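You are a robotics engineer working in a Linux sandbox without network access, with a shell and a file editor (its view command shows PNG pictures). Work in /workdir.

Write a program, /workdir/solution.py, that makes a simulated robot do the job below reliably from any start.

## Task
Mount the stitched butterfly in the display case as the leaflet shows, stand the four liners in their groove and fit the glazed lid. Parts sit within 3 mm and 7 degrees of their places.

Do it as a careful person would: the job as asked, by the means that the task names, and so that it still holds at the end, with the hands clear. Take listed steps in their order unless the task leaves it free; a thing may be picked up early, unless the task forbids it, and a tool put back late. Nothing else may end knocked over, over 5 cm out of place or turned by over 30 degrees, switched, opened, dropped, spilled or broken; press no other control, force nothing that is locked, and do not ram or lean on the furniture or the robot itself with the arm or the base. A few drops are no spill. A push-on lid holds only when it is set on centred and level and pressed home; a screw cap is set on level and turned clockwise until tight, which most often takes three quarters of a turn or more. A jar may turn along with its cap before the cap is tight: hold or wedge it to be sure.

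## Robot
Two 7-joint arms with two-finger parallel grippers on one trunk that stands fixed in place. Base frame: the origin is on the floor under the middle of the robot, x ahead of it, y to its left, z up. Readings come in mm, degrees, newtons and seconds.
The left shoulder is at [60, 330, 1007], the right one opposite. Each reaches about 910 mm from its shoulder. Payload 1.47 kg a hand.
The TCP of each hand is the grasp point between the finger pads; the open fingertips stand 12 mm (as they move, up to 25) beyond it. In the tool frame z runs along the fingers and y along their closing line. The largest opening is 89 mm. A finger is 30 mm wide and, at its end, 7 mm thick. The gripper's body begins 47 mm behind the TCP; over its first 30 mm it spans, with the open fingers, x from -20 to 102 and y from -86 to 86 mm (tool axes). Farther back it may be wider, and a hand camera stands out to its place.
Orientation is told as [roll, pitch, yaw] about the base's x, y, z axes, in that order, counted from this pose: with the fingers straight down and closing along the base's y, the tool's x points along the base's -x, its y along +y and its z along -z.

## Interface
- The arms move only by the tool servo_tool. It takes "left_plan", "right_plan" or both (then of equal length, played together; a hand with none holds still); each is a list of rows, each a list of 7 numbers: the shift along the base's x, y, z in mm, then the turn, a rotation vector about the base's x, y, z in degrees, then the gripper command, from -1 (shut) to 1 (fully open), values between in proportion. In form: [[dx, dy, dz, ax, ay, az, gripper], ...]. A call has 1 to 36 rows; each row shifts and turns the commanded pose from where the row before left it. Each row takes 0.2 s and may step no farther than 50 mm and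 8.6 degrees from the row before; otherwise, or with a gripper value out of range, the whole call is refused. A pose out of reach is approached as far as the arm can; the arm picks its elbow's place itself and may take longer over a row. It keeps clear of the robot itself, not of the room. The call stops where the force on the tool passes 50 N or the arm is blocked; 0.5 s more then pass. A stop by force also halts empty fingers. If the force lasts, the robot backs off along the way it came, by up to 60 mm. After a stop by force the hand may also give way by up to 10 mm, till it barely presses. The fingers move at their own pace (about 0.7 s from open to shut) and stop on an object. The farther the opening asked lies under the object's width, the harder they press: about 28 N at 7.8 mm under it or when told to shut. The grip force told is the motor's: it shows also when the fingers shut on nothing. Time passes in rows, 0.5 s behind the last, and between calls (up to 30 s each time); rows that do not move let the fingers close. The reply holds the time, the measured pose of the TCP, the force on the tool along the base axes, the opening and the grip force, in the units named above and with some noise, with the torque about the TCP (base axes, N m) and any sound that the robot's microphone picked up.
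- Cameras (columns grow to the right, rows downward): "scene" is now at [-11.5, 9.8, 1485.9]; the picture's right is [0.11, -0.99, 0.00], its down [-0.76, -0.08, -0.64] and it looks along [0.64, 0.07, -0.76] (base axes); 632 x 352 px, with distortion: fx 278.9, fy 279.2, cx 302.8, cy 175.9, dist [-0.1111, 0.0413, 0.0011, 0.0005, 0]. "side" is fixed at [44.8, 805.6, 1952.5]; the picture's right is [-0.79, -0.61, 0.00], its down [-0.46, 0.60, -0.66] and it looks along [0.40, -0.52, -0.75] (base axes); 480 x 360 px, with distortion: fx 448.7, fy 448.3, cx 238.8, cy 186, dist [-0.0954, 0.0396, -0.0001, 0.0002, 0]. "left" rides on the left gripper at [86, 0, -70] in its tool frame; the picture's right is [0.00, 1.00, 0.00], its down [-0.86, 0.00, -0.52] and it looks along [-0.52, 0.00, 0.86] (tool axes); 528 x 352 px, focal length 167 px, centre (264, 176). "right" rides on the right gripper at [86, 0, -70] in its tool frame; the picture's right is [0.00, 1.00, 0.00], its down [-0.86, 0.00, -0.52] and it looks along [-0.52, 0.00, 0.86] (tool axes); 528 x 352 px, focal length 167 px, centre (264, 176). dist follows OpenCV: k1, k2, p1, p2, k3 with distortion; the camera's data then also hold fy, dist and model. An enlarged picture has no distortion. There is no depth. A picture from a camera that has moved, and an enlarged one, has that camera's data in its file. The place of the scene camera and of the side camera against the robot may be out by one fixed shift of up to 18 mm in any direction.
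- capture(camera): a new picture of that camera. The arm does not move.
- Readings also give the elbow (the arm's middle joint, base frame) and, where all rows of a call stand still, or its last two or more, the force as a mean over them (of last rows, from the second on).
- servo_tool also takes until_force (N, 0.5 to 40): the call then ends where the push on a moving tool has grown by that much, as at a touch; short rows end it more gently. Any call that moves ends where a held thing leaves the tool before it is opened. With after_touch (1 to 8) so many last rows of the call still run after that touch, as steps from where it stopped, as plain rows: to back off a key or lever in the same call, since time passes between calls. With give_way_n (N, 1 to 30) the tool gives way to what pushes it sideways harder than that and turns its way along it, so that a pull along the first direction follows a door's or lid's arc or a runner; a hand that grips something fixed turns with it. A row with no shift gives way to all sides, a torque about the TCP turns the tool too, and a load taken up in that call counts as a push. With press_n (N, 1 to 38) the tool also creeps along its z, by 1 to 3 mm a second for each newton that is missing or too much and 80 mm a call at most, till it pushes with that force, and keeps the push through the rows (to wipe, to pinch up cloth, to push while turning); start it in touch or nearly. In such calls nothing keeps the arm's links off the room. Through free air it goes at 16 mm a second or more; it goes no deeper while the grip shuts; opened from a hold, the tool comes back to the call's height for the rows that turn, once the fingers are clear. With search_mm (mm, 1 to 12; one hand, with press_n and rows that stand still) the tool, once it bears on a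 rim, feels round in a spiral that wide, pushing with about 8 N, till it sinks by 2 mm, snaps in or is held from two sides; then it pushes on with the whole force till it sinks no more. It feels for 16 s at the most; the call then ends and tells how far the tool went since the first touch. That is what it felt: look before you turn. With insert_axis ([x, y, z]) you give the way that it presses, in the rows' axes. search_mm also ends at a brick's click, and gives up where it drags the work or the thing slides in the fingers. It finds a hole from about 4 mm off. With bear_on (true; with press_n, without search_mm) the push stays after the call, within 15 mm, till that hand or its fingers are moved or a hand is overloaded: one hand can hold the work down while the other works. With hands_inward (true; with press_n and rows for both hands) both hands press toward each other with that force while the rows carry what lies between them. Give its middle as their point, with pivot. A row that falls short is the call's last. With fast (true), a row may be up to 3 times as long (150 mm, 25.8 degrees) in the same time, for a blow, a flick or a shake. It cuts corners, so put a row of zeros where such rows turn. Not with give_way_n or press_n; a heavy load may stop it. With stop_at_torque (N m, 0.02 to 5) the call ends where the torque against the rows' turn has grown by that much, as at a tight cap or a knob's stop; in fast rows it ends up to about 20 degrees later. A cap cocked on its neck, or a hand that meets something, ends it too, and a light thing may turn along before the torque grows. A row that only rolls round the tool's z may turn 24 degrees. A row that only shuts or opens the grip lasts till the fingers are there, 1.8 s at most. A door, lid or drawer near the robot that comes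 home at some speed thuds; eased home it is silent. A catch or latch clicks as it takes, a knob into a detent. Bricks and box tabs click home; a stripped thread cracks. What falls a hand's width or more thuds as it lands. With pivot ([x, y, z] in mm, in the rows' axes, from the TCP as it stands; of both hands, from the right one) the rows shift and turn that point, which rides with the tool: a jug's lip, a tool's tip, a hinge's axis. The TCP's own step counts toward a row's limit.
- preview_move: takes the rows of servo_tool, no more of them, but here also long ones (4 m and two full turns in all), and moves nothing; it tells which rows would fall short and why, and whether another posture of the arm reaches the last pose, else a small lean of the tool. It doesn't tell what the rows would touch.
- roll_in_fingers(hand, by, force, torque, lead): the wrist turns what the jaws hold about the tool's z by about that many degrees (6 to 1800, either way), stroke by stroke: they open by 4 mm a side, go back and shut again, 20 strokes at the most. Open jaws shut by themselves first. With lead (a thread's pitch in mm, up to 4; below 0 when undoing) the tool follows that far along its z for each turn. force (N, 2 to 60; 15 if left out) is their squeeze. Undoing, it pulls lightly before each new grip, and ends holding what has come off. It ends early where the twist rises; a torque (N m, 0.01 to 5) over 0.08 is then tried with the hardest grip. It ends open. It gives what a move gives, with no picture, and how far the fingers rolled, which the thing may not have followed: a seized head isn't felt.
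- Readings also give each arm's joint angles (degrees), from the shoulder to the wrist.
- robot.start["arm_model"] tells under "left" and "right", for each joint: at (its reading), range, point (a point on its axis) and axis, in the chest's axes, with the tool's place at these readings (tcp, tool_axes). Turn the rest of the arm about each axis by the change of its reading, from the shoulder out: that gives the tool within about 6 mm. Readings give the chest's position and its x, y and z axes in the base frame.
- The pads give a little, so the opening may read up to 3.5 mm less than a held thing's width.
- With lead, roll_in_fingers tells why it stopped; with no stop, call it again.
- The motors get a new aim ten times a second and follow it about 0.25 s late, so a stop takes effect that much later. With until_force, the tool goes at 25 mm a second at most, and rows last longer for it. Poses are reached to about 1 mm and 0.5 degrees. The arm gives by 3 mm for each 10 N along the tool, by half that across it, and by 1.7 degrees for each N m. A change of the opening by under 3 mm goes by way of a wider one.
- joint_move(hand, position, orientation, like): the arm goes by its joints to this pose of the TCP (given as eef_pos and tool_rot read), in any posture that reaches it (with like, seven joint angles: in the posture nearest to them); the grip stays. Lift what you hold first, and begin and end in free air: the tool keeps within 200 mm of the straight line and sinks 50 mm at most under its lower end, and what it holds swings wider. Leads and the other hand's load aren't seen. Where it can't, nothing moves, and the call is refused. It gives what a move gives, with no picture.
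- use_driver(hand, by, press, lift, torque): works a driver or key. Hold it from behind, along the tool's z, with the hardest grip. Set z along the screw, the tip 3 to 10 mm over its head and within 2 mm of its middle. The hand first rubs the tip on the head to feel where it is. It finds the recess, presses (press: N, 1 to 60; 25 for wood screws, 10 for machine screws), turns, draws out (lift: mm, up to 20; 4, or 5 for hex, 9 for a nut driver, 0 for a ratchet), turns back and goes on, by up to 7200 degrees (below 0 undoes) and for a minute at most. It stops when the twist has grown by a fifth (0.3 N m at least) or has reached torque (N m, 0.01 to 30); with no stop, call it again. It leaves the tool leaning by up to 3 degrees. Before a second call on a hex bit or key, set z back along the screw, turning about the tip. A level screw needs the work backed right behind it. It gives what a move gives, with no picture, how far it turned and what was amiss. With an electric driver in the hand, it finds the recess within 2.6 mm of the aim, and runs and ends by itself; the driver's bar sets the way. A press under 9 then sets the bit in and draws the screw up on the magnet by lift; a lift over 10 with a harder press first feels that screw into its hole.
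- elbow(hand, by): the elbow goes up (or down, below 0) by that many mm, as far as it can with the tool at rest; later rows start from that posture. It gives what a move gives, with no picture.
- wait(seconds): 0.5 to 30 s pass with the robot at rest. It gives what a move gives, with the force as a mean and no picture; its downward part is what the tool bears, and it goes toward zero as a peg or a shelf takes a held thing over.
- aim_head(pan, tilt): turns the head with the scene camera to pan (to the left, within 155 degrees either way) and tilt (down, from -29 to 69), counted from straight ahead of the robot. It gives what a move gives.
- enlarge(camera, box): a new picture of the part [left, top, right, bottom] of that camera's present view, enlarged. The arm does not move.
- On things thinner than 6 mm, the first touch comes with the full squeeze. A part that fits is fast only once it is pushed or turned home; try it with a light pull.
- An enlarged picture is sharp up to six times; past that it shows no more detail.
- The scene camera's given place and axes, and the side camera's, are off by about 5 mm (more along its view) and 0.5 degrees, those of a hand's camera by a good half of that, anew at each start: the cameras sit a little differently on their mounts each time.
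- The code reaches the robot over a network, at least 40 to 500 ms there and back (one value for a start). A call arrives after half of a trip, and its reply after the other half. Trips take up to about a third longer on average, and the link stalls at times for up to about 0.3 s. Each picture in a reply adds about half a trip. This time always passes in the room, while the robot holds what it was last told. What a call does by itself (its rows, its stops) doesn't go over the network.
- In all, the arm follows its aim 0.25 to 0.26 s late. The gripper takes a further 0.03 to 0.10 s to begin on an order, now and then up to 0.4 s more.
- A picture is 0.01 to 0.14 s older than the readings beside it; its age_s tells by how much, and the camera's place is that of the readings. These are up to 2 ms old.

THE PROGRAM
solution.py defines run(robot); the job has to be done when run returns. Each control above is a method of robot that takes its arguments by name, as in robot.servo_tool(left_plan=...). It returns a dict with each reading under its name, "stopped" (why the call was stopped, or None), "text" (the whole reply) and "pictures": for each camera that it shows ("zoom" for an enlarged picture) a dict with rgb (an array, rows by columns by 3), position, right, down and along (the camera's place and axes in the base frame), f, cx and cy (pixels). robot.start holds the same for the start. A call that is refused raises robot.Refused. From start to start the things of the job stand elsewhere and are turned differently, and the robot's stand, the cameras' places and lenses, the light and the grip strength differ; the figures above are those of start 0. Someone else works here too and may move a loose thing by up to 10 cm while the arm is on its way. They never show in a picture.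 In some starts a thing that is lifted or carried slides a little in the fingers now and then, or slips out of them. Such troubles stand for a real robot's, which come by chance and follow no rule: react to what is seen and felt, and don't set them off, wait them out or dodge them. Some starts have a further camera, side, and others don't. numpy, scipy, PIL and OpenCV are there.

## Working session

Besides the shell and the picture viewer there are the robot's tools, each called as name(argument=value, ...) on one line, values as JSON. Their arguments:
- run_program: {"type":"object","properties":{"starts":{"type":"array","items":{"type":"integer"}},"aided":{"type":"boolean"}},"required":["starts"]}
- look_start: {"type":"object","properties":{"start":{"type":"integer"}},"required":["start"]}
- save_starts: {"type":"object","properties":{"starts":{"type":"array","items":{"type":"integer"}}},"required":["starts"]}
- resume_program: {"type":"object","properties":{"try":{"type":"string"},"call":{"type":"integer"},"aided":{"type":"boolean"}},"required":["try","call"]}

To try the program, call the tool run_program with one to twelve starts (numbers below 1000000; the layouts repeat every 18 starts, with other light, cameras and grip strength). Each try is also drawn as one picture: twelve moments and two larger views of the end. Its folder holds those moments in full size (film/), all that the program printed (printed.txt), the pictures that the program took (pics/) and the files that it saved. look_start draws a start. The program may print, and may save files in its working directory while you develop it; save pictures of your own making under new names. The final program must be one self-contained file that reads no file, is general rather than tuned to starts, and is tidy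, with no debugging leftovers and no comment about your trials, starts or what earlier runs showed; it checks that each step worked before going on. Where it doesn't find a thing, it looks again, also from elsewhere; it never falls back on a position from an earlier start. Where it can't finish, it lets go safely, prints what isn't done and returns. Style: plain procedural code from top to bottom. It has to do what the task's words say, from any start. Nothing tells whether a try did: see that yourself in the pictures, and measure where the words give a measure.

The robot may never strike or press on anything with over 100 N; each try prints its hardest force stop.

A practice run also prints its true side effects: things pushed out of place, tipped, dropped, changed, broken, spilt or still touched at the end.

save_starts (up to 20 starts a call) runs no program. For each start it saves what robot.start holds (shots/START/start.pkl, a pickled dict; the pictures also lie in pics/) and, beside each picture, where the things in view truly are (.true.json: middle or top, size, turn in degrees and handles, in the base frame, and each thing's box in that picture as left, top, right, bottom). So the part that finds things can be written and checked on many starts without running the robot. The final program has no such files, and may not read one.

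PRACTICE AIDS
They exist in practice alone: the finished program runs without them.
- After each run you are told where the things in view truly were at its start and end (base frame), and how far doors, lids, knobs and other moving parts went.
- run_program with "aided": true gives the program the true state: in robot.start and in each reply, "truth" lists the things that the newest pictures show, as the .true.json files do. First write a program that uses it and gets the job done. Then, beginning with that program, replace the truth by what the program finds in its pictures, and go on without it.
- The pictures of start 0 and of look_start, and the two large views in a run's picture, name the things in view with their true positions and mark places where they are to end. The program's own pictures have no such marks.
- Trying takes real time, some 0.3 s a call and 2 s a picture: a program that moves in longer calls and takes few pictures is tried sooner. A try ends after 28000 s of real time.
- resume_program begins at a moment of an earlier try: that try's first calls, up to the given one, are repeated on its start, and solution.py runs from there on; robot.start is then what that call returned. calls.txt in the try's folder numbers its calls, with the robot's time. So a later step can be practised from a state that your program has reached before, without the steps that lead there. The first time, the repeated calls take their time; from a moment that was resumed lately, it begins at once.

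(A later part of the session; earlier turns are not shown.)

```bash
sed -n 860,1290p /workdir/solution.py
```

```text
    """Takes a close look at what may be one of these wings and learns its stitching. Gives its name and pose, or None."""
    face = guess @ shift(z=THINGS[names[0]]["top"] + 3)
    pics = two_views(face)
    face = surface(pics, face, ring(22))
    found = read_wing(pics[0], face, names) if face is not None else None
    if found:
        learn_wing(*found, pics[0])
    return found


def recognise_wing(name, guess):
    """Looks from all sides at what may be a learnt wing. Gives its name and pose, or None."""
    spot = carry(guess, [0, 0, 22])
    pics = [look_down("left", spot, 50, 140, 110, 0, swing) for swing in (90, 0, -90, -180)]
    for pic in pics:
        pose = match_wing(name, spot, pic)
        pose = pose if pose is None else follow_wing(name, pose, pics)
        if pose is not None:
            return name, pose
    return None


def raised(pose, height, pic):
    """A pose moved along its line of sight to this height over the table."""
    sight = pose[:3, 3] - pic["pose"][:3, 3]
    return shift(*sight * (STATE["table"] + height - pose[2, 3]) / sight[2]) @ pose


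def shows_tab(pose, pic):
    """Tells whether the body's light tab is where it would show, if it points up."""
    tab, back = map_coordinates(pic["gray"], project(pic, carry(pose, [[0, 0, 2], [0, -16, 28]])).T[::-1], order=1)
    return lean(pose) < 110 or tab > back + 30


def identify_body(guess, wide):
    """Takes a close look at what may be the body, standing or lying. Gives its name and pose, or None."""
    axis = guess @ shift(z=THINGS["body"]["pattern"][4])
    whole = shaded(two_views(raised(axis, 22, wide), 45), PLUM)
    pics = without(whole, solids("case", STATE["at"]["case"])[:4])
    spindle_only = [(THINGS["body"]["shape"][:3], -1, [])]
    pose, _ = best_fit(fit(spindle_only, raised(axis, height, wide) @ turn(z=angle) @ shift(0, 2.5, -28), pics, [5, 5, 5, 8, 0, 8], 10)
                       for angle in (75, 105, -75, -105) for height in (6, 20, 36))
    for turns in ([turn(y=roll) for roll in range(-180, 180, 15)], [turn(z=0), turn(z=180)]):
        results = [fit(outlines("body"), pose @ shift(z=28) @ spin @ shift(z=-28), pics, [2, 2, 2, 3, 8, 3], 2.5) for spin in turns]
        pose, _ = best_fit((pose, share * all(shows_tab(pose, pic) for pic in pics)) for pose, share in results)
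    if lean(pose) < 8:
        pose, _ = fit(outlines("body"), upright(pose @ shift(z=28)) @ shift(z=-28), pics, [5, 5, 6, 0, 0, 10], 2.5)
    share = np.mean([fit(outlines("body"), pose, [pic], [1, 1, 1, 0, 0, 0], 1.5)[1] for pic in whole])
    return ("body", pose) if share > 0.68 else None


def search_places(name):
    """Where to look for a part: where it was last, on its way from where it came, and around the case."""
    case, places = STATE["at"]["case"], []
    if name in STATE["at"]:
        last, first = STATE["at"][name][:3, 3], STATE["home"][name][:3, 3]
        places = [last + (first - last) * min(1, back / (norm(first - last) + 1)) for back in (25, 150)]
    places += [carry(case, [x, y, 0]) for x, y in ((-250, 0), (-130, -50), (-250, 120), (0, 0), (-380, -40), (150, 0))]
    return [np.r_[place[:2], STATE["table"] + 20] for place in places]


def find_part(names):
    """Looks from several places for one of these parts of the butterfly, and notes its pose."""
    refused = []
    for place, (least, *view) in product(search_places(names[0]), ((0.2, 300, 0), (0.1, 220, 170, -5, 20), (0.1, 220, 170, -5, -70))):
        pic = look_down("left", place, 190, *view)
        for guess in sorted(sightings(names[0], pic, place, 200, least)[:3], key=lambda pose: norm(pose[:3, 3] - place)):
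            if is_other(names[0], guess) or sum(norm(guess[:3, 3] - spot) < 15 for spot in refused) > 1:
                continue
            found = (identify_body(guess, pic) if names == ["body"] else recognise_wing(names[0], guess)
                     if names[0] in STATE["stitches"] else identify_wing(names, guess))
            if found:
                STATE["at"][found[0]] = found[1]
                STATE["home"].setdefault(*found)
                return
            refused.append(guess[:3, 3])
    raise Unfinished("the " + names[0] + " isn't to be seen")


def known_liners(but):
    """The solids of the liners that stand in the block or in the case."""
    poses = {name: STATE["at"]["block"] @ THINGS[name]["stand"] for name in stored_liners()}
    poses.update({name: STATE["at"]["case"] @ THINGS[name]["seat"] for name in LINERS if name in STATE["mounted"]})
    return [corners(name, pose) for name, pose in poses.items() if name != but]


def search_views(name, radius):
    """Each place where a part may be, with three pictures of it; then the same places from other sides."""
    for swing, place in product((0, 45), search_places(name)):
        hand = "left" if place[1] > 60 else "right"
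        views = ((-30, 20, swing), (70, 4, swing), (70, 4, swing + 70))
        yield place, [look_down(hand, place, radius, 220, ahead, tilt, -turned * SIDE[hand]) for ahead, tilt, turned in views]


def mistaken(pose, others, pics):
    """Tells whether a liner at this pose would be where one of the others is, or mostly in line with them in the pictures."""
    points = carry(pose, np.linspace([-50, 0, 18.5], [50, 0, 18.5], 9))
    in_line = [np.min([outside(hull(pic, other), project(pic, points)) for other in others], 0) < 2 for pic in pics]
    return np.mean(in_line) > 0.6 or any(gap(points[4:5], other) < 4 for other in others)


def lying(name, pose, level):
    """A liner's pose, laid flat at this height over the table."""
    along = np.degrees(np.arctan2(pose[1, 0], pose[0, 0]))
    return shift(*middle(name, pose)[:2], STATE["table"] + level + 3) @ turn(z=along) @ turn(x=90) @ shift(z=-18.5)


def fit_liner(name, guess, pics):
    """Fits a loose liner near a guess. What nearly lies flat on the table, the block or the board is taken to do so."""
    length, pose = THINGS[name]["length"], guess @ shift(z=37) @ turn(x=180) if guess[2, 2] < 0 else guess
    upper = box((-length / 2, length / 2), [3 * np.sign(pose[2, 1])], (1, 36)) if lean(pose) > 50 else THINGS[name]["strip"]
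    pose, share = fit([([slab(length, 6, 0.3, 36.7)], 0, []), ([upper], 0, [])], pose, pics, [5] * 6, 2.5)
    heights = corners(name, pose)[:, 2] - STATE["table"]
    for level in (0, 14):
        if np.abs(heights - level - 5).max() < 10:
            pose = lying(name, pose, level)
    face = box((-length / 2, length / 2), [2], (0, 37))
    flat, flat_share = fit(outlines(name) + [([face], 0, [])], lying(name, guess, 0), pics, [5, 0, 5, 0, 5, 0], 6)
    return best_fit([(pose, share * (heights.min() > -7)), (flat, flat_share + 0.1)])


def find_loose_liner(name):
    for _, pics in search_views(name, 145):
        others, results, tried = known_liners(name), [], []
        for guess, score in liner_guesses(name, pics):
            centre = middle(name, guess)
            if len(tried) > 4 or score < 0.7:
                break
            if all(norm(centre - spot) > 6 for spot in tried) and not mistaken(guess, others, pics):
                tried.append(centre)
                pose, share = fit_liner(name, guess, shaded(pics, [-0.7, 0, 1.7]))
                results.append((pose, 0 if mistaken(pose, others, pics) else (share + score) / 2))
        if results and best_fit(results)[1] > 0.74:
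            return best_fit(results)[0]
    raise Unfinished("the " + name + " isn't to be seen")


def find_loose_lid():
    case = solids("case", STATE["at"]["case"])[:4]
    for place, pics in search_views("lid", 180):
        results = []
        bare = {**pics[0], "rgb": pics[0]["rgb"].copy()}
        for wall in case:
            cv2.fillConvexPoly(bare["rgb"], np.int32(hull(bare, wall)[1]), (255, 255, 255))
        guesses = [shift(z=up) @ guess for up in (10, 30, 50)
                   for guess in sightings("lid", {**bare, "pose": shift(z=-up) @ bare["pose"]}, place, 150, 0.1)[:2]]
        for pose in guesses + [STATE["at"]["case"] @ shift(z=WALL + 4)]:
            for _ in range(2):
                pose, _ = fit(outlines("lid"), pose, pics, [10, 10, 10, 6, 6, 8], 16)
            results.append((pose, fit(outlines("lid"), pose, without(pics, case), [0.01] * 6, 1)[1]))
        if best_fit(results)[1] > 0.63:
            return best_fit(results)[0]
    raise Unfinished("the lid isn't to be seen")


def find(name):
    """Notes where a part is now."""
    at = STATE["at"]
    if name in stored_liners():
        with suppress(Unfinished):
            find_large("block", "right", at["block"][:3, 3])
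        at[name] = STATE["home"][name] = at["block"] @ THINGS[name]["stand"]
    elif name in LINERS:
        at[name] = find_loose_liner(name)
    elif name == "lid" and name not in STATE["home"]:
        STATE["home"][name] = find_large("lid", "right", at["lid"][:3, 3])
    elif name == "lid":
        at[name] = find_loose_lid()
    else:
        find_part([name])


# ---------------------------------------------------------------- taking hold; a grip is a hand's pose in a thing's frame and a width

def holding(tips, width):
    """The hand's pose whose fingertips lie at this pose when they hold something so wide."""
    return tips @ shift(z=finger_length(width))


def both_ways(tips, width):
    return [(holding(tips, width) @ turn(z=angle), width) for angle in (0, 180)]


def easiest(hands, grips, poses):
    """Of these hands and grips, the pair that suits all of a thing's poses best."""
    return min(product(hands, grips), key=lambda pair: sum(strain(pair[0], pose @ pair[1][0]) for pose in poses))


def close_on(hand, goal, width):
    """Leads the open fingers straight in to a pose and shuts them. Tells whether they hold something so wide."""
    if move(hand, [goal], step=4, until_force=5) and norm(offset(hand_pose(hand), goal)[:3]) > 1.3:
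        move(hand, [goal], step=2, until_force=4)
    if norm(offset(hand_pose(hand), goal)[:3]) < 3.5:
        set_fingers(hand, width - 9)
        if -3.5 < opening(hand) - width < 7.8:
            return True
        set_fingers(hand, width + 10)
    move(hand, [hand_pose(hand) @ shift(z=30)], step=10, rest=0)
    return False


def held_at(hand, pose, grip):
    """Where a thing from this pose lies in a hand's frame, now that the fingers have centred it."""
    return shift(0, *(inv(hand_pose(hand)) @ pose @ grip)[1:3, 3]) @ inv(grip)


def take_hold(name, hand, grip, width, usual=True):
    """Closes the hand on a thing, after a last look at it if it stands as usual. Tells whether it holds it."""
    pose = STATE["at"][name]
    make_ready(hand)
    if not travel(hand, pose @ grip @ shift(z=20 if usual else 55), width + (13 if usual else 9)):
        park(hand)
        return False
    if usual:
        pose = follow(name, pose, [look_at(hand, name, pose)], [10, 5, 0, 5, 0, 4] if name in LINERS else FLAT, 6)
        if pose is None:
            return False
        STATE["at"][name] = pose
    settle(hand, pose @ grip @ shift(z=16 if usual else 25), [[0, 0, -25]], 1.2)
    return close_on(hand, pose @ grip @ shift(z=-2 if STATE["tried"].get(name) else 0), width)


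def grasps(hand):
    move(hand, [], rest=1)
    return opening(hand) > max(STATE["width"][hand], 0) + 2.5


def skin(solid):
    """Points along the edges of a convex solid."""
    edges = {tuple(sorted(pair)) for face in ConvexHull(solid).simplices for pair in combinations(face, 2)}
    return np.vstack([np.linspace(solid[one], solid[two], int(norm(solid[one] - solid[two]) / 1.5) + 2) for one, two in edges])


def pinches(name):
    """The places where fingers from above get a hold on a thing as it lies: a cost, the tips' frame and the width."""
    pose, found = STATE["at"][name], []
    points = np.unique(np.vstack([skin(solid) for solid in THINGS[name]["shape"]]).round(1), axis=0)
    floor = max(carry(pose, points)[:, 2].min(), STATE["table"]) + 1.3
    closings = [turn(y=90)] + [turn(z=angle) for angle in range(0, 180, 15 if name in WINGS else 90)]
    frames = [closing @ turn(x=pitch) for closing in closings for pitch in range(0, 360, 15)]
    frames += [turn(*-rotvec(pose)) @ turn(z=angle) for angle in range(0, 180, 10) if name not in LINERS]
    for frame in [frame for frame in frames if lean(pose @ frame) < 40]:
        x, y, z = carry(inv(frame), points).T
        centre, height = middle(name, inv(frame)), (pose @ frame)[2]
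        for across in np.arange(y.min() - 10, y.max() + 10, 8 if name in LINERS else 3):
            between = np.abs(y - across) < 16
            lowest = (box((x[between].min() - 11, x[between].max() + 11), (across - 16, across + 16), [0]) @ height[:3]).min() + height[3]
            for tip in {max(z[between].max() - depth, (floor - lowest) / height[2]) for depth in (4.7, 7, 11, 16, 23, 33)}:
                within = np.minimum(16 - np.abs(y - across), z - tip)
                if within.max() < 2.5:
                    continue
                low, high = x[within > -1.5].min(), x[within > -1.5].max()
                sides = [np.c_[y, z, within][(within > 2.5) & (np.abs(x - end) < 0.7)] for end in (low, high)]
                if high - low > 70 or min(map(len, sides)) == 0:
                    continue
                skew = norm(sides[0][:, None, :2] - sides[1][:, :2], axis=2).min() / (high - low + 1)
                firm = min(min(side[:, 2].max(), 6) + 0.25 * min(norm(np.ptp(side[:, :2], axis=0)), 12) for side in sides)
                if skew < 0.45:
                    found.append((9 - firm + 12 * skew + abs(across - centre[1]) / 25, frame @ shift((low + high) / 2, across, tip), high - low))
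    return found


def surroundings(name):
    """The solids of all that stands around a thing."""
    at = STATE["at"]
    around = [carry(at["case"], slab(190, 160, 0, PAD))] + known_liners(name)
    return around + [solid for other in at if other != name and other not in LINERS for solid in solids(other, at[other])]


def relays(name, first):
    """The series of grips by which a thing can go from hand to hand, from this grip to its usual one."""
    thing = THINGS[name]
    for between, last in product([[]] + [[grip] for grip in both_ways(*thing["heel"])], both_ways(thing["grip"], thing["width"])):
        series = [first, *between, last]
        if all(crowding(hand_solids(*one), hand_solids(*two), 2) + crowding(housing(one[0]), housing(two[0]), 25) == 0
               for one, two in zip(series, series[1:])):
            yield series


def meeting(giver, own, other):
    """Where a thing is handed over between these two poses of the hands in its frame: how awkward that is, and its pose."""
    level, options = np.eye(4), []
    level[:3, :3] = Rotation.align_vectors([0, SIDE[giver], 0], own[:3, 2] - other[:3, 2])[0].as_matrix()
    for spin in range(0, 360, 10):
        pose = shift(STATE["edge"] + 115, 0, STATE["table"] + 180) @ turn(y=spin) @ level @ shift(*-carry(other, [0, 0, -25]))
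        options.append((sum(2 * abs(hand[0, 2]) + hand[0, 2] + 8 * max(0, -hand[2, 2]) + (1 - hand[0, 1]) ** 2
                            for hand in (pose @ own, pose @ other)), pose))
    return min(options, key=lambda option: option[0])


def plan_pick(name):
    """The hand that picks up a thing which doesn't stand as usual, and the grips that lead to the one for mounting it.
    They end in None where the thing first has to be laid somewhere else. Gives None twice if it can't be picked up."""
    thing, pose, around = THINGS[name], STATE["at"][name], surroundings(name)
    seat, options, plans = STATE["at"]["case"] @ thing["seat"], [], []
    for cost, tips, width in [(-2, thing["grip"], thing["width"])] + (pinches(name) if "heel" in thing else []):
        for grip in both_ways(tips, width):
            hand = pose @ grip[0]
            spare = np.vstack(hand_solids(hand, width))[:, 2].min() - STATE["table"]
            if spare > 0.5 and lean(hand) < 42:
                again = sum(norm(offset(grip[0], earlier)) < 12 for earlier in STATE["tried"].get(name, []))
                options.append((cost + (lean(hand) / 20) ** 2 + max(0, 2.5 - spare) + 4 * again, tips is thing["grip"], grip))
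    for cost, usual, grip in sorted(options, key=lambda option: option[0]):
        if plans and cost + 4 * (not usual) > min(plan[0] for plan in plans):
            continue
        fingers = hand_solids(pose @ grip[0], grip[1])
        if crowding(fingers, around, 0.5):
            continue
        cost += 1.5 * crowding(fingers, around, 2.5) + overreach(np.vstack(fingers))
        reaching = {hand: max(strain(hand, pose @ grip[0] @ shift(z=back)) for back in (0, 55)) for hand in SIDE}
        plans += [(cost + 30 + reaching[hand] / 3, hand, [grip, None]) for hand in SIDE]
        for series, hand in product([[grip]] if usual else list(relays(name, grip)), SIDE):
            last = hand if len(series) % 2 else OTHER[hand]
            effort = reaching[hand] + strain(last, seat @ series[-1][0]) + 3 * (last != thing["hand"])
            passing = sum(2 + meeting(giver, one[0], two[0])[0] for giver, one, two in zip((hand, OTHER[hand]), series, series[1:]))
            plans.append((cost + passing + effort / 3, hand, series))
    return min(plans + [(80, None, None)], key=lambda plan: plan[0])[1:]


def ways_out(name, around):
    """The pushes that best take a thing toward open space: a cost, the heading and the distance."""
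    pose, options = STATE["at"][name], []
    for angle, far in product(heading(pose) + np.arange(0, 360, 15), (35, 70, 105, 140)):
        way = [shift(*carry(turn(z=angle), [part * far, 0, 0])) @ pose for part in (0.25, 0.5, 0.75, 1)]
        goal = middle(name, way[-1])
        if corners(name, way[-1])[:, 0].min() > STATE["edge"] + 10:
            cost = 80 * sum(crowding(solids(name, step), around, 0.3) for step in way) + crowding(solids(name, way[-1]), around, 20)
            cost += 50 * sum(norm(goal - earlier) < 30 for earlier in STATE["swept"]) + far / 20 + overreach(goal + ring(80)) / 2
            options.append((cost + min(strain(hand, holding(shift(*goal) @ turn(z=-90), 0)) for hand in SIDE), angle, far))
    return sorted(options)[:40]


def sweep_clear(name):
    """Pushes a thing that the fingers can't get hold of toward open space, with the broad or the narrow side of the shut fingers."""
    pose, around, options = STATE["at"][name], surroundings(name), []
    points = np.vstack([skin(solid) for solid in solids(name, pose)])
    for (cost, angle, far), aside, (turned, deep, wide) in product(ways_out(name, around), (0, -6, 6, -12, 12), ((0, 7, 16), (90, 16, 6))):
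        frame = shift(*points.mean(0)[:2]) @ turn(z=angle) @ shift(y=aside)
        x, y, z = carry(inv(frame), points).T
        top, stroke = z[np.abs(y) < wide].max(initial=0), frame[:3, 0] * (far + 9)
        for tip in np.arange(max(z.min(), STATE["table"]) + 2, top - 2.5, 3):
            start = holding(frame @ shift(x[(np.abs(y) < wide + 4) & (z > tip - 2)].min() - deep - 9, 0, tip) @ turn(z=turned), 0)
            if not any(crowding(gripper(shift(*stroke * part) @ start, 0), around, 2) for part in np.linspace(0, 1, 6)):
                cost += abs(aside) + turned / 20 + 3 * max(0, 8 - top + tip)
                options += [(cost + strain(hand, way) + strain(hand, shift(*stroke) @ way) + overreach(np.vstack(hand_solids(way, 0))),
                             hand, way, stroke) for hand in SIDE for way in (start, start @ turn(z=180))]
                break
    if not options:
        raise Unfinished("the " + name + " lies where the fingers can't get at it")
    _, hand, start, stroke = min(options, key=lambda option: option[0])
    STATE["swept"] += [middle(name, pose), middle(name, pose) + stroke]
    make_ready(hand)
    if travel(hand, shift(z=50) @ start, 0) and move(hand, [start], step=5, until_force=4):
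        move(hand, [shift(*stroke) @ start], step=4.5, until_force=5)
        STATE["at"][name] = shift(*0.8 * (hand_pose(hand) - start)[:2, 3]) @ pose
    rise(hand, 60)
    for other in ("case", "block" if name in LINERS else "board"):
        with suppress(Unfinished):
            find_large(other, hand, STATE["at"].get(other, pose)[:3, 3])


def part_hands(giver):
    """Draws the opened hand back from the other one, which makes up for what that arm can't do."""
    start, taker = hand_pose(giver), OTHER[giver]
    move(giver, [start @ shift(z=30), start @ shift(z=100)], step=15)
    missing = 45 - offset(start, hand_pose(giver))[2]
    if missing > 0:
        move(taker, [shift(*-missing * start[:3, 2]) @ hand_pose(taker)], step=15)


def hand_over(name, giver, own, grip, width):
    """Passes a thing that one hand holds at the pose own to the other hand. Gives its pose in that hand's frame, or None."""
    taker = OTHER[giver]
    pose = meeting(giver, own, grip)[1]
    if contorted(giver) and lean(hand_pose(giver)) < 45:
        park(giver)
    travel(giver, shift(*(pose @ own - hand_pose(giver))[:3, 3]) @ hand_pose(giver), clear=150, step=25)
    travel(giver, pose @ own, step=25)
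    pose = hand_pose(giver) @ inv(own)
    if not grasps(giver) or not travel(taker, pose @ grip @ shift(z=80), width + 9):
        return None
    for _ in range(3):
        move(taker, [pose @ grip @ shift(z=30)], width + 9, step=12)
        pics = [look_at(hand, name, pose) for hand in SIDE]
        seen = follow(name, pose, without(pics, [solid for pic in pics for solid in pic["blockers"]]), [2, 2, 2, 3, 3, 3], 2.5)
        STATE["at"][name] = pose = pose if seen is None else seen
        settle(taker, pose @ grip @ shift(z=24), [[0, 0, -25]], 1)
        if close_on(taker, pose @ grip, width):
            held = held_at(taker, pose, grip)
            set_fingers(giver, opening(giver) + 10)
            part_hands(giver)
            return held
        if not grasps(giver):
            break
    move(taker, [hand_pose(taker) @ shift(z=70)], step=15)
    return None


def lift_out(name, hand, held):
    """Lifts a thing a little, after righting it if it leans in its slot. Tells whether it came up, and nothing else with it."""
    pose = hand_pose(hand) @ held
    if 3 < lean(pose) < 18:
        move(hand, [upright(pose, carry(pose, THINGS[name]["foot"])[:, 2].max()) @ inv(held)], step=4, until_force=8)
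    rise(hand, 14, 3)
    if name != "lid" and order("wait", seconds=1.5)[hand + "_mean force"][2] < -1:
        rise(hand, -14, 3, until_force=4)
        set_fingers(hand, opening(hand) + 4)
    return grasps(hand)


def pick_up(name):
    """Lifts a part and gets it into its usual grip. Gives the hand and the part's pose in its frame, or None twice."""
    thing, pose = THINGS[name], STATE["at"][name]
    usual = lean(pose) < 12 and name not in STATE["tried"]
    if usual:
        hand, *series = easiest([thing["hand"]], both_ways(thing["grip"], thing["width"]), [pose, STATE["at"]["case"] @ thing["seat"]])
    else:
        hand, series = plan_pick(name)
    if hand is None:
        sweep_clear(name)
        return None, None
    if not take_hold(name, hand, *series[0], usual):
        STATE["tried"].setdefault(name, []).append(series[0][0])
        if usual and name in LINERS:
            del STATE["at"][name]
        return None, None
    held = held_at(hand, STATE["at"][name], series[0][0])
    if not lift_out(name, hand, held):
        set_down(name, hand, held)
        return None, None
    if not usual:
```

```bash
sed -n 1290,1700p /workdir/solution.py
```

```text
    if not usual:
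        rise(hand, 50)
    for grip in series[1:]:
        passed = hand_over(name, hand, inv(held), *grip) if grip and grasps(hand) else None
        if passed is None:
            STATE["tried"].setdefault(name, []).append(series[0][0])
            park(OTHER[hand])
            set_down(name, hand, held)
            return None, None
        hand, held = OTHER[hand], passed
    if len(series) > 1:
        park(OTHER[hand])
        travel(hand, upright(hand_pose(hand)), step=25)
        make_ready(hand)
    return hand, held


def set_down(name, hand, held):
    """Lays what a hand may still hold back where it came from, and opens the hand."""
    if grasps(hand):
        travel(hand, upright(hand_pose(hand)), step=25)
        home = STATE["home"][name]
        goal = home @ inv(held)
        if lean(goal) > 40 or strain(hand, goal) > 25:
            goal = upright(hand_pose(hand))
            goal = shift(*middle(name, home) - middle(name, goal @ held)) @ goal
        goal = shift(z=STATE["table"] + 50 - corners(name, goal @ held)[:, 2].min()) @ goal
        travel(hand, goal, clear=goal[2, 3] - STATE["table"], step=20)
        rise(hand, -52, 4, until_force=4)
    STATE["at"][name] = hand_pose(hand) @ held
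    STATE["tried"].setdefault(name, [])
    set_fingers(hand, opening(hand) + 8)
    move(hand, [hand_pose(hand) @ shift(z=45)], step=8, rest=0)


# ---------------------------------------------------------------- making room

def feel(hand, spot, force, within):
    """Lowers the shut fingers onto a spot, given as a pose. Gives how much higher they met something, or None."""
    goal = holding(spot, 0)
    travel(hand, shift(z=within + 2) @ goal, 0, clear=goal[2, 3] + within + 2 - STATE["table"])
    if move(hand, [shift(z=-within - force / 2) @ goal], step=2, until_force=force):
        return None
    return hand_pose(hand)[2, 3] + 0.3 - goal[2, 3]


def measure_table():
    """Learns the table's height by touching the lid's rim, and looks whether the lid was still there."""
    find_large("lid", "right", np.array([STATE["edge"] + 150, -350]))
    for _ in range(4):
        lid = STATE["at"]["lid"]
        spots = [lid @ shift(0, side * 75.5, THINGS["lid"]["top"]) @ turn(z=angle) for side in (-1, 1) for angle in (0, 180)]
        higher = feel("right", min(spots, key=lambda spot: strain("right", spot)), 4, 15)
        rise("right", 40)
        if near(find_large("lid", "right", lid[:3, 3]), lid, 8) and higher is not None:
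            STATE["table"] = lid[2, 3] + higher
            return
    raise Unfinished("the lid isn't to be felt")


def near(pose, goal, within):
    return norm(pose[:2, 3] - goal[:2, 3]) < within and abs(wrapped(heading(pose) - heading(goal), 180)) < within / 2


def slide(name, hands, grips, way):
    """Drags a thing along the table through these poses, and looks whether it got there."""
    for _ in range(5):
        pose = STATE["at"][name]
        if near(pose, way[-1], 10):
            return
        goals = [goal @ turn(z=180 * round((heading(pose) - heading(goal)) / 180)) for goal in way]
        hand, (grip, width) = easiest(hands, grips, [pose, goals[-1]])
        if take_hold(name, hand, grip, width):
            pose = STATE["at"][name]
            held = inv(hand_pose(hand)) @ pose
            move(hand, [upright(goal, pose[2, 3]) @ inv(held) for goal in goals], step=5, until_force=15)
            STATE["at"][name] = pose = upright(hand_pose(hand) @ held, pose[2, 3])
            set_fingers(hand, width + 8)
            rise(hand, 45)
            pose = follow(name, pose, [look_at(hand, name, pose)], FLAT, 6)
            if pose is not None:
                STATE["at"][name] = pose
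                continue
        find_large(name, hand, STATE["at"][name][:3, 3])
    raise Unfinished("the " + name + " can't be slid")


def wall_grips(height, angles, width=10):
    """Grips on the walls of the case or the lid; the angle 0 stands for the front wall."""
    return [grip for angle in angles for along in (-50, 0, 50) for grip in both_ways(
        turn(z=angle) @ shift(along, width / 2 - (95 if angle % 180 else 80), height) @ turn(z=90), width)]


def work_place(case, block):
    """A place for the case, nearer to the robot, where the hands reach all of it."""
    place = shift(-45, min(0, block[1, 3] - case[1, 3]) - 8) @ case
    while place[0, 3] > STATE["edge"] + 98 and min(
            spare_reach(thing["hand"], holding(place @ thing["seat"] @ thing["grip"], thing["width"]))
            for thing in THINGS.values() if "seat" in thing) < 40:
        place = shift(-5) @ place
    return place


def fetch_case(hands):
    place = STATE["place"]
    grips = wall_grips(22, [0], 16.5 if "near liner" in STATE["mounted"] else 10)
    slide("case", hands, grips, [shift(STATE["at"]["case"][0, 3] - place[0, 3] - 10) @ place, place])


def make_room():
    """Slides the lid and the liner block to the right and draws the case forward."""
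    survey()
    STATE["edge"] = front_edge(STATE["survey"])
    measure_table()
    calibrate("right", "lid")
    case = find_large("case", "right", np.array([STATE["edge"] + 280, 0]))
    block = find_large("block", "right", carry(case, [0, -170, 0]))
    lid = STATE["at"]["lid"]
    STATE.update(home={"case": case, "block": block}, place=work_place(case, block), limit=case[0, 3] + 110)
    nearer = min(0, corners("case", case)[:, 0].min() - corners("block", block)[:, 0].max() - 14)
    aside = shift(nearer, corners("case", STATE["place"])[:, 1].min() - corners("block", block)[:, 1].max() - 25) @ block
    room = corners("block", aside)[:, 1].min() - corners("lid", lid)[:, 1].max()
    slide("lid", ["right"], wall_grips(19, (0, 90, 180, 270), 9), [shift(min(0, STATE["edge"] + 125 - lid[0, 3]), min(0, room - 30)) @ lid])
    slide("block", ["right"], both_ways(shift(0, -18, 30) @ turn(z=90), 6), [shift(nearer) @ block, aside])
    fetch_case(["right"])
    calibrate("left", "case")
    calibrate_head()
    fetch_case(SIDE)


def find_parts():
    """Finds the board and the parts of the butterfly, and learns the wings' stitching."""
    with suppress(Unfinished):
        find_large("board", "left", carry(STATE["at"]["case"], [-250, 0, 0]))
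    for group in (WINGS[:2], WINGS[:2], WINGS[2:], WINGS[2:], ["body"]):
        find_part([name for name in group if name not in STATE["at"]])


# ---------------------------------------------------------------- mounting

def watch(name, hand, pose, spread):
    """Looks at a thing at the case, and at the case, and notes where they are. Tells whether both were seen."""
    case = STATE["at"]["case"]
    head = [look("scene", carry(case, ring(135) + [0, 0, 30]))] if name == "lid" else []
    if spread == "liner":
        pose = follow_liner(name, pose, look_at(hand, name, pose))
    elif spread:
        pose = follow(name, pose, [look_at(hand, name, pose)] + head, spread, 2.5 if name in LINERS else 10)
    if pose is None:
        return False
    STATE["at"][name] = pose
    case = follow("case", case, without([look_at(hand, "case", case)] + head, solids(name, pose)), FLAT, 6)
    if case is None:
        return False
    STATE["at"]["case"] = case
    return True


def hover(name, hand, held, spot):
    """Brings the held thing over a spot in the case. Gives its pose in the hand's frame, or None if it or the case is lost."""
    for height in (max(8, 40 - spot[2, 3]), 8, 8, 8, 8):
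        travel(hand, shift(z=height) @ STATE["at"]["case"] @ spot @ inv(held), clear=50 - held[2, 3], step=20)
        spread = [6] * 6 if name in (*WINGS, "lid") else None
        if not grasps(hand) or not watch(name, hand, hand_pose(hand) @ held, spread):
            return None
        held = inv(hand_pose(hand)) @ STATE["at"][name]
        if np.abs(offset(shift(z=8) @ STATE["at"]["case"] @ spot, STATE["at"][name])).max() < 3.5:
            return held
    return None


def regrip(name, hand, pose):
    """Takes a new hold on a thing that stands at this pose, if the fingers are too high or too low on it."""
    thing = THINGS[name]
    higher = hand_pose(hand)[2, 3] - holding(pose @ thing["grip"], thing["width"])[2, 3]
    if abs(higher) > 2.5:
        set_fingers(hand, thing["width"] + 4)
        rise(hand, -higher, 2, until_force=4)
        set_fingers(hand, thing["width"] - 9)


def gauge(name, hand, held, spot):
    """Stands the held thing on a level spot in the case, which shows how it sits in the fingers."""
    held = hover(name, hand, held, spot)
    if held is None:
        return None
    settle(hand, shift(z=8) @ STATE["at"]["case"] @ spot @ inv(held), [held[:3, 3]], 1)
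    if rise(hand, -20, 2, until_force=8) or not grasps(hand):
        return None
    pose = upright(hand_pose(hand) @ held, STATE["table"] + spot[2, 3])
    regrip(name, hand, pose)
    if not watch(name, hand, pose, "liner" if name in LINERS else None):
        return None
    held = inv(hand_pose(hand)) @ STATE["at"][name]
    rise(hand, THINGS[name]["rim"] - spot[2, 3] + 3)
    return held


def insert_liner(name, hand, held, attempt):
    """Dips one end of a liner into the case and up against the wall there, then the other end, and lowers it along its own wall."""
    seat, half, rim = THINGS[name]["seat"], THINGS[name]["length"] / 2, THINGS[name]["rim"]
    slant, outward = np.degrees(3.5 / half), np.sign(np.r_[seat[:2, 3], 0])
    way = [STATE["at"]["case"] @ shift(*out * outward) @ upright(seat, height) @ shift(half + along) @ turn(y=dip) @ shift(-half) @ inv(held)
           for along, out, height, dip in ((-2.5, -1.5, rim + 2, slant), (-2.5, -1.5, rim - 4, slant), (1.6, -1.5, rim - 4, slant),
                                           (1.6, -1.5, rim - 4, 0), (1.2, -1.5, PAD + 4, 0), (1.2, 0.7, PAD + 3, 0))]
    settle(hand, way[0], carry(held, THINGS[name]["foot"]), 0.9)
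    return move(hand, way[1:], step=2, until_force=5 + attempt) and sink(name, hand, held, 0)


def insert_part(name, hand, held, attempt):
    """Lowers a part of the butterfly or the lid straight into its seat, and feels for the seat if it stops short."""
    thing = THINGS[name]
    fingers_land_first = name == "body" or np.vstack(gripper(thing["seat"] @ inv(held), thing["width"]))[:, 2].min() < PAD
    short = 3 if fingers_land_first else 0
    above = STATE["at"]["case"] @ upright(thing["seat"], thing["rim"] + 2) @ inv(held)
    settle(hand, above, carry(held, thing["foot"]), 0.4 if thing["rim"] == PAD else 0.6)
    if not sink(name, hand, held, short):
        move(hand, [], rest=5, press_n=12, search_mm=2 + attempt)
    return over_seat(name, hand, held) < short + 2.5


def over_seat(name, hand, held):
    return hand_pose(hand)[2, 3] - (STATE["at"]["case"] @ THINGS[name]["seat"] @ inv(held))[2, 3]


def sink(name, hand, held, short):
    """Pushes the held thing down until it is so far short of its seat. Tells whether it got there."""
    rise(hand, 1.5 * short - 4 - over_seat(name, hand, held), 1.5, until_force=20)
    return over_seat(name, hand, held) < short + 2.5


def insert(name, hand, held):
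    """Brings the held thing into its seat. Tells whether it went in."""
    seat, rim = THINGS[name]["seat"], THINGS[name]["rim"]
    for attempt in range(4 if name in LINERS else 2):
        if name in LINERS:
            held = gauge(name, hand, held, shift(*8.25 * np.sign(seat[:2, 3])) @ upright(seat, WALL))
        elif name == "body":
            held = gauge(name, hand, held, shift(0, -13, PAD))
        else:
            held = hover(name, hand, held, upright(seat, rim))
        if held is None:
            return False
        if (insert_liner if name in LINERS else insert_part)(name, hand, held, attempt):
            return grasps(hand)
        rise(hand, rim - seat[2, 3] + 8 - over_seat(name, hand, held))
    return False


def press_home(name, hand, within=9):
    """Presses on a thing's top with shut fingers. Tells whether the top is at the right height."""
    thing, heights = THINGS[name], []
    for x, y in ((0, 75.5), (-90.5, 0), (90.5, 0), (0, -75.5)) if name == "lid" else ((0, 0),):
        spot = upright(hand_pose(hand))
        spot[:3, 3] = carry(STATE["at"]["case"] @ thing["seat"], [x, y, thing["top"]])
        heights.append(feel(hand, spot, 15, within))
    rise(hand, 35)
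    return all(higher is not None and abs(higher) < 2 for higher in heights)


def in_place(name, slack=1):
    seat = STATE["at"]["case"] @ THINGS[name]["seat"]
    errors = [offset(seat @ turn(z=angle), STATE["at"][name]) for angle in ((0,) if name in BUTTERFLY else (0, 180))]
    return any(norm(error[:3]) < 2.5 * slack and norm(error[3:]) < 5 * slack for error in errors)


def is_seated(name, hand):
    """Looks whether a part of the butterfly or the lid sits in its place."""
    spread = {"body": [3, 3, 0, 0, 0, 3], "lid": FLAT}.get(name, [3] * 6)
    return all(watch(name, hand, STATE["at"]["case"] @ THINGS[name]["seat"], free) for free in (None, spread)) and in_place(name)


def goes_home(name):
    """Presses on a part that was found at its seat. Tells whether it then sits as it should."""
    pose, hand, exact = STATE["at"][name], THINGS[name]["hand"], name in LINERS or in_place(name)
    make_ready(hand)
    seated = press_home(name, hand, 30) and (exact or is_seated(name, hand))
    STATE["at"][name] = pose
    return seated


def mount(name):
    """Puts a part into its place in the case."""
    thing = THINGS[name]
    for attempt in range(14):
        if attempt or name not in STATE["home"] or name in STATE["tried"]:
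            find(name)
        if in_place(name, 2.5) and goes_home(name):
            break
        hand, held = pick_up(name)
        if held is None:
            continue
        if insert(name, hand, held):
            STATE["at"][name] = hand_pose(hand) @ held
            STATE["tried"].setdefault(name, [])
            set_fingers(hand, thing["width"] + 5)
            rise(hand, 35, 7)
            if press_home(name, hand) and (name in LINERS or is_seated(name, hand)):
                break
        else:
            may_cover_case = name == "lid" and not grasps(hand)
            rise(hand, 20)
            set_down(name, hand, held)
            if not may_cover_case and not near(find_large("case", hand, STATE["place"][:3, 3]), STATE["place"], 25):
                fetch_case(SIDE)
    else:
        raise Unfinished("the " + name + " doesn't go in")
    STATE["mounted"].append(name)


def take_out(name):
    """Lifts a part out of the case and lays it back where it came from."""
    STATE["mounted"].remove(name)
    for _ in range(3):
        find(name)
        if norm(offset(STATE["at"]["case"], STATE["at"][name])[:2]) > 100:
            return
        hand, held = pick_up(name)
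        if held is not None:
            set_down(name, hand, held)
            return


def disturbed_parts():
    """The parts of the butterfly that don't look seated in either of two views."""
    names = BUTTERFLY
    for view in ((170, -10, 14), (150, 20, 5, -30)):
        if names:
            look_down("left", carry(find_large("case", "left", STATE["place"][:3, 3]), [0, 0, WALL]), 100, *view)
            names = [name for name in names if not is_seated(name, "left")]
    return names


def look_over():
    """Presses home any part of the butterfly that later work has disturbed, or else builds up anew from that part on."""
    for attempt in range(4):
        disturbed = disturbed_parts()
        if not disturbed:
            return
        if attempt == 1:
            again = BUTTERFLY[BUTTERFLY.index(disturbed[0]):]
            for name in reversed(again):
                take_out(name)
            for name in again:
                mount(name)
        elif attempt < 3:
            for name in disturbed:
                press_home(name, "left", 30)
    print("May sit askew:", ", ".join(disturbed))


def push(name, tips, goal):
    """Pushes a thing along the table with two spread fingers, whose tips touch it at this pose in its frame."""
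    pose, grip = STATE["at"][name], holding(tips, 70)
    travel("right", pose @ grip @ shift(0, -8, 70), 70)
    if move("right", [pose @ grip @ shift(0, -8, 0)], step=5, until_force=8):
        move("right", [pose @ grip, upright(goal, pose[2, 3]) @ grip], step=5, until_force=20)
        STATE["at"][name] = upright(hand_pose("right") @ inv(grip), pose[2, 3])
    move("right", [hand_pose("right") @ shift(0, -8, 0), hand_pose("right") @ shift(0, -8, 70)], step=15)


def put_back():
    """Pushes the case and the liner block back to where they stood: first to the left, then away from the robot."""
    for name, depth, height in (("case", 80, 19), ("block", 66, 4)):
        home = STATE["home"][name]
        for _ in range(4):
            pose = find_large(name, "right", STATE["at"][name][:3, 3])
            right, ahead = offset(home, pose)[:2]
            if right > 12:
                push(name, shift(95 + 16, 0, height) @ turn(z=90), home @ shift(y=ahead))
            elif ahead < -12:
                push(name, shift(0, -depth - 16, 5), home @ shift(right))
            else:
                break
    park("right")


def begin(robot):
    STATE.update(robot=robot, read=dict(robot.start), table=740.0, limit=np.inf, calibrated=[], at={}, mounted=[], stitches={}, tried={},
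                 swept=[], mount={camera: np.zeros(6) for camera in ("left", "right", "scene")}, width={hand: 89 for hand in SIDE})
    STATE["whole"] = {hand: read_picture(robot.start["pictures"][hand], hand) for hand in SIDE}
    STATE["wrist"] = {hand: inv(hand_pose(hand)) @ STATE["whole"][hand]["given"] for hand in SIDE}
    order("aim_head", pan=0, tilt=50)
    STATE["whole"]["scene"] = read_picture(order("capture", camera="scene")["pictures"]["scene"], "scene")


def let_go():
    """Lowers whatever a hand still holds onto what lies below it, and takes both hands away."""
    for hand in SIDE:
        if grasps(hand):
            rise(hand, STATE["table"] + 25 - hand_pose(hand)[2, 3], 5, until_force=4)
            set_fingers(hand, opening(hand) + 10)
        park(hand)


def run(robot):
    begin(robot)
    try:
        make_room()
        find_parts()
        for group in (BUTTERFLY, LINERS):
            for name in group:
                mount(name)
            look_over()
        mount("lid")
        put_back()
    except (Unfinished, robot.Refused) as reason:
        let_go()
        print("Stopped, because", reason)
        print("Not mounted:", ", ".join(name for name in PARTS if name not in STATE["mounted"]) or "nothing")
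```

```bash
cd /workdir; python3 - <<'E'
import ast,re
src=open('solution.py').read()
t=ast.parse(src)
names=[n.name for n in t.body if isinstance(n,(ast.FunctionDef,ast.ClassDef))]
for n in t.body:
    if isinstance(n,ast.Assign):
        for tg in n.targets:
            names+= [x.id for x in ast.walk(tg) if isinstance(x,ast.Name)]
    if isinstance(n,(ast.Import,ast.ImportFrom)):
        names+=[a.asname or a.name for a in n.names]
loads={x.id for x in ast.walk(t) if isinstance(x,ast.Name) and isinstance(x.ctx,ast.Load)}
print('unused top',[n for n in names if n not in loads])
import builtins
for f in t.body:
    if isinstance(f,ast.FunctionDef):
        st={x.id for x in ast.walk(f) if isinstance(x,ast.Name) and isinstance(x.ctx,ast.Store)}|{a.arg for x in ast.walk(f) if isinstance(x,ast.arguments) for a in x.args+([x.vararg] if x.vararg else [])+([x.kwarg] if x.kwarg else [])}
        st|={x.name for x in ast.walk(f) if isinstance(x,(ast.FunctionDef,ast.ExceptHandler)) and x is not f and x.name}
        ld={x.id for x in ast.walk(f) if isinstance(x,ast.Name) and isinstance(x.ctx,ast.Load)}
        if st-ld-{'_'}: print(f.name,'unused',st-ld-{'_'})
        und=ld-st-set(names)-set(dir(builtins))
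        if und: print(f.name,'undefined',und)
print(re.findall(r'.*(?:truth|open\(|pickle|imwrite|debug|TODO).*',src))
print(max(map(len,src.splitlines())))
E
cp -r src src_v5; cp solution.py solution_final_v5.py.bak
```

```text
unused top ['run']
[]
145
```

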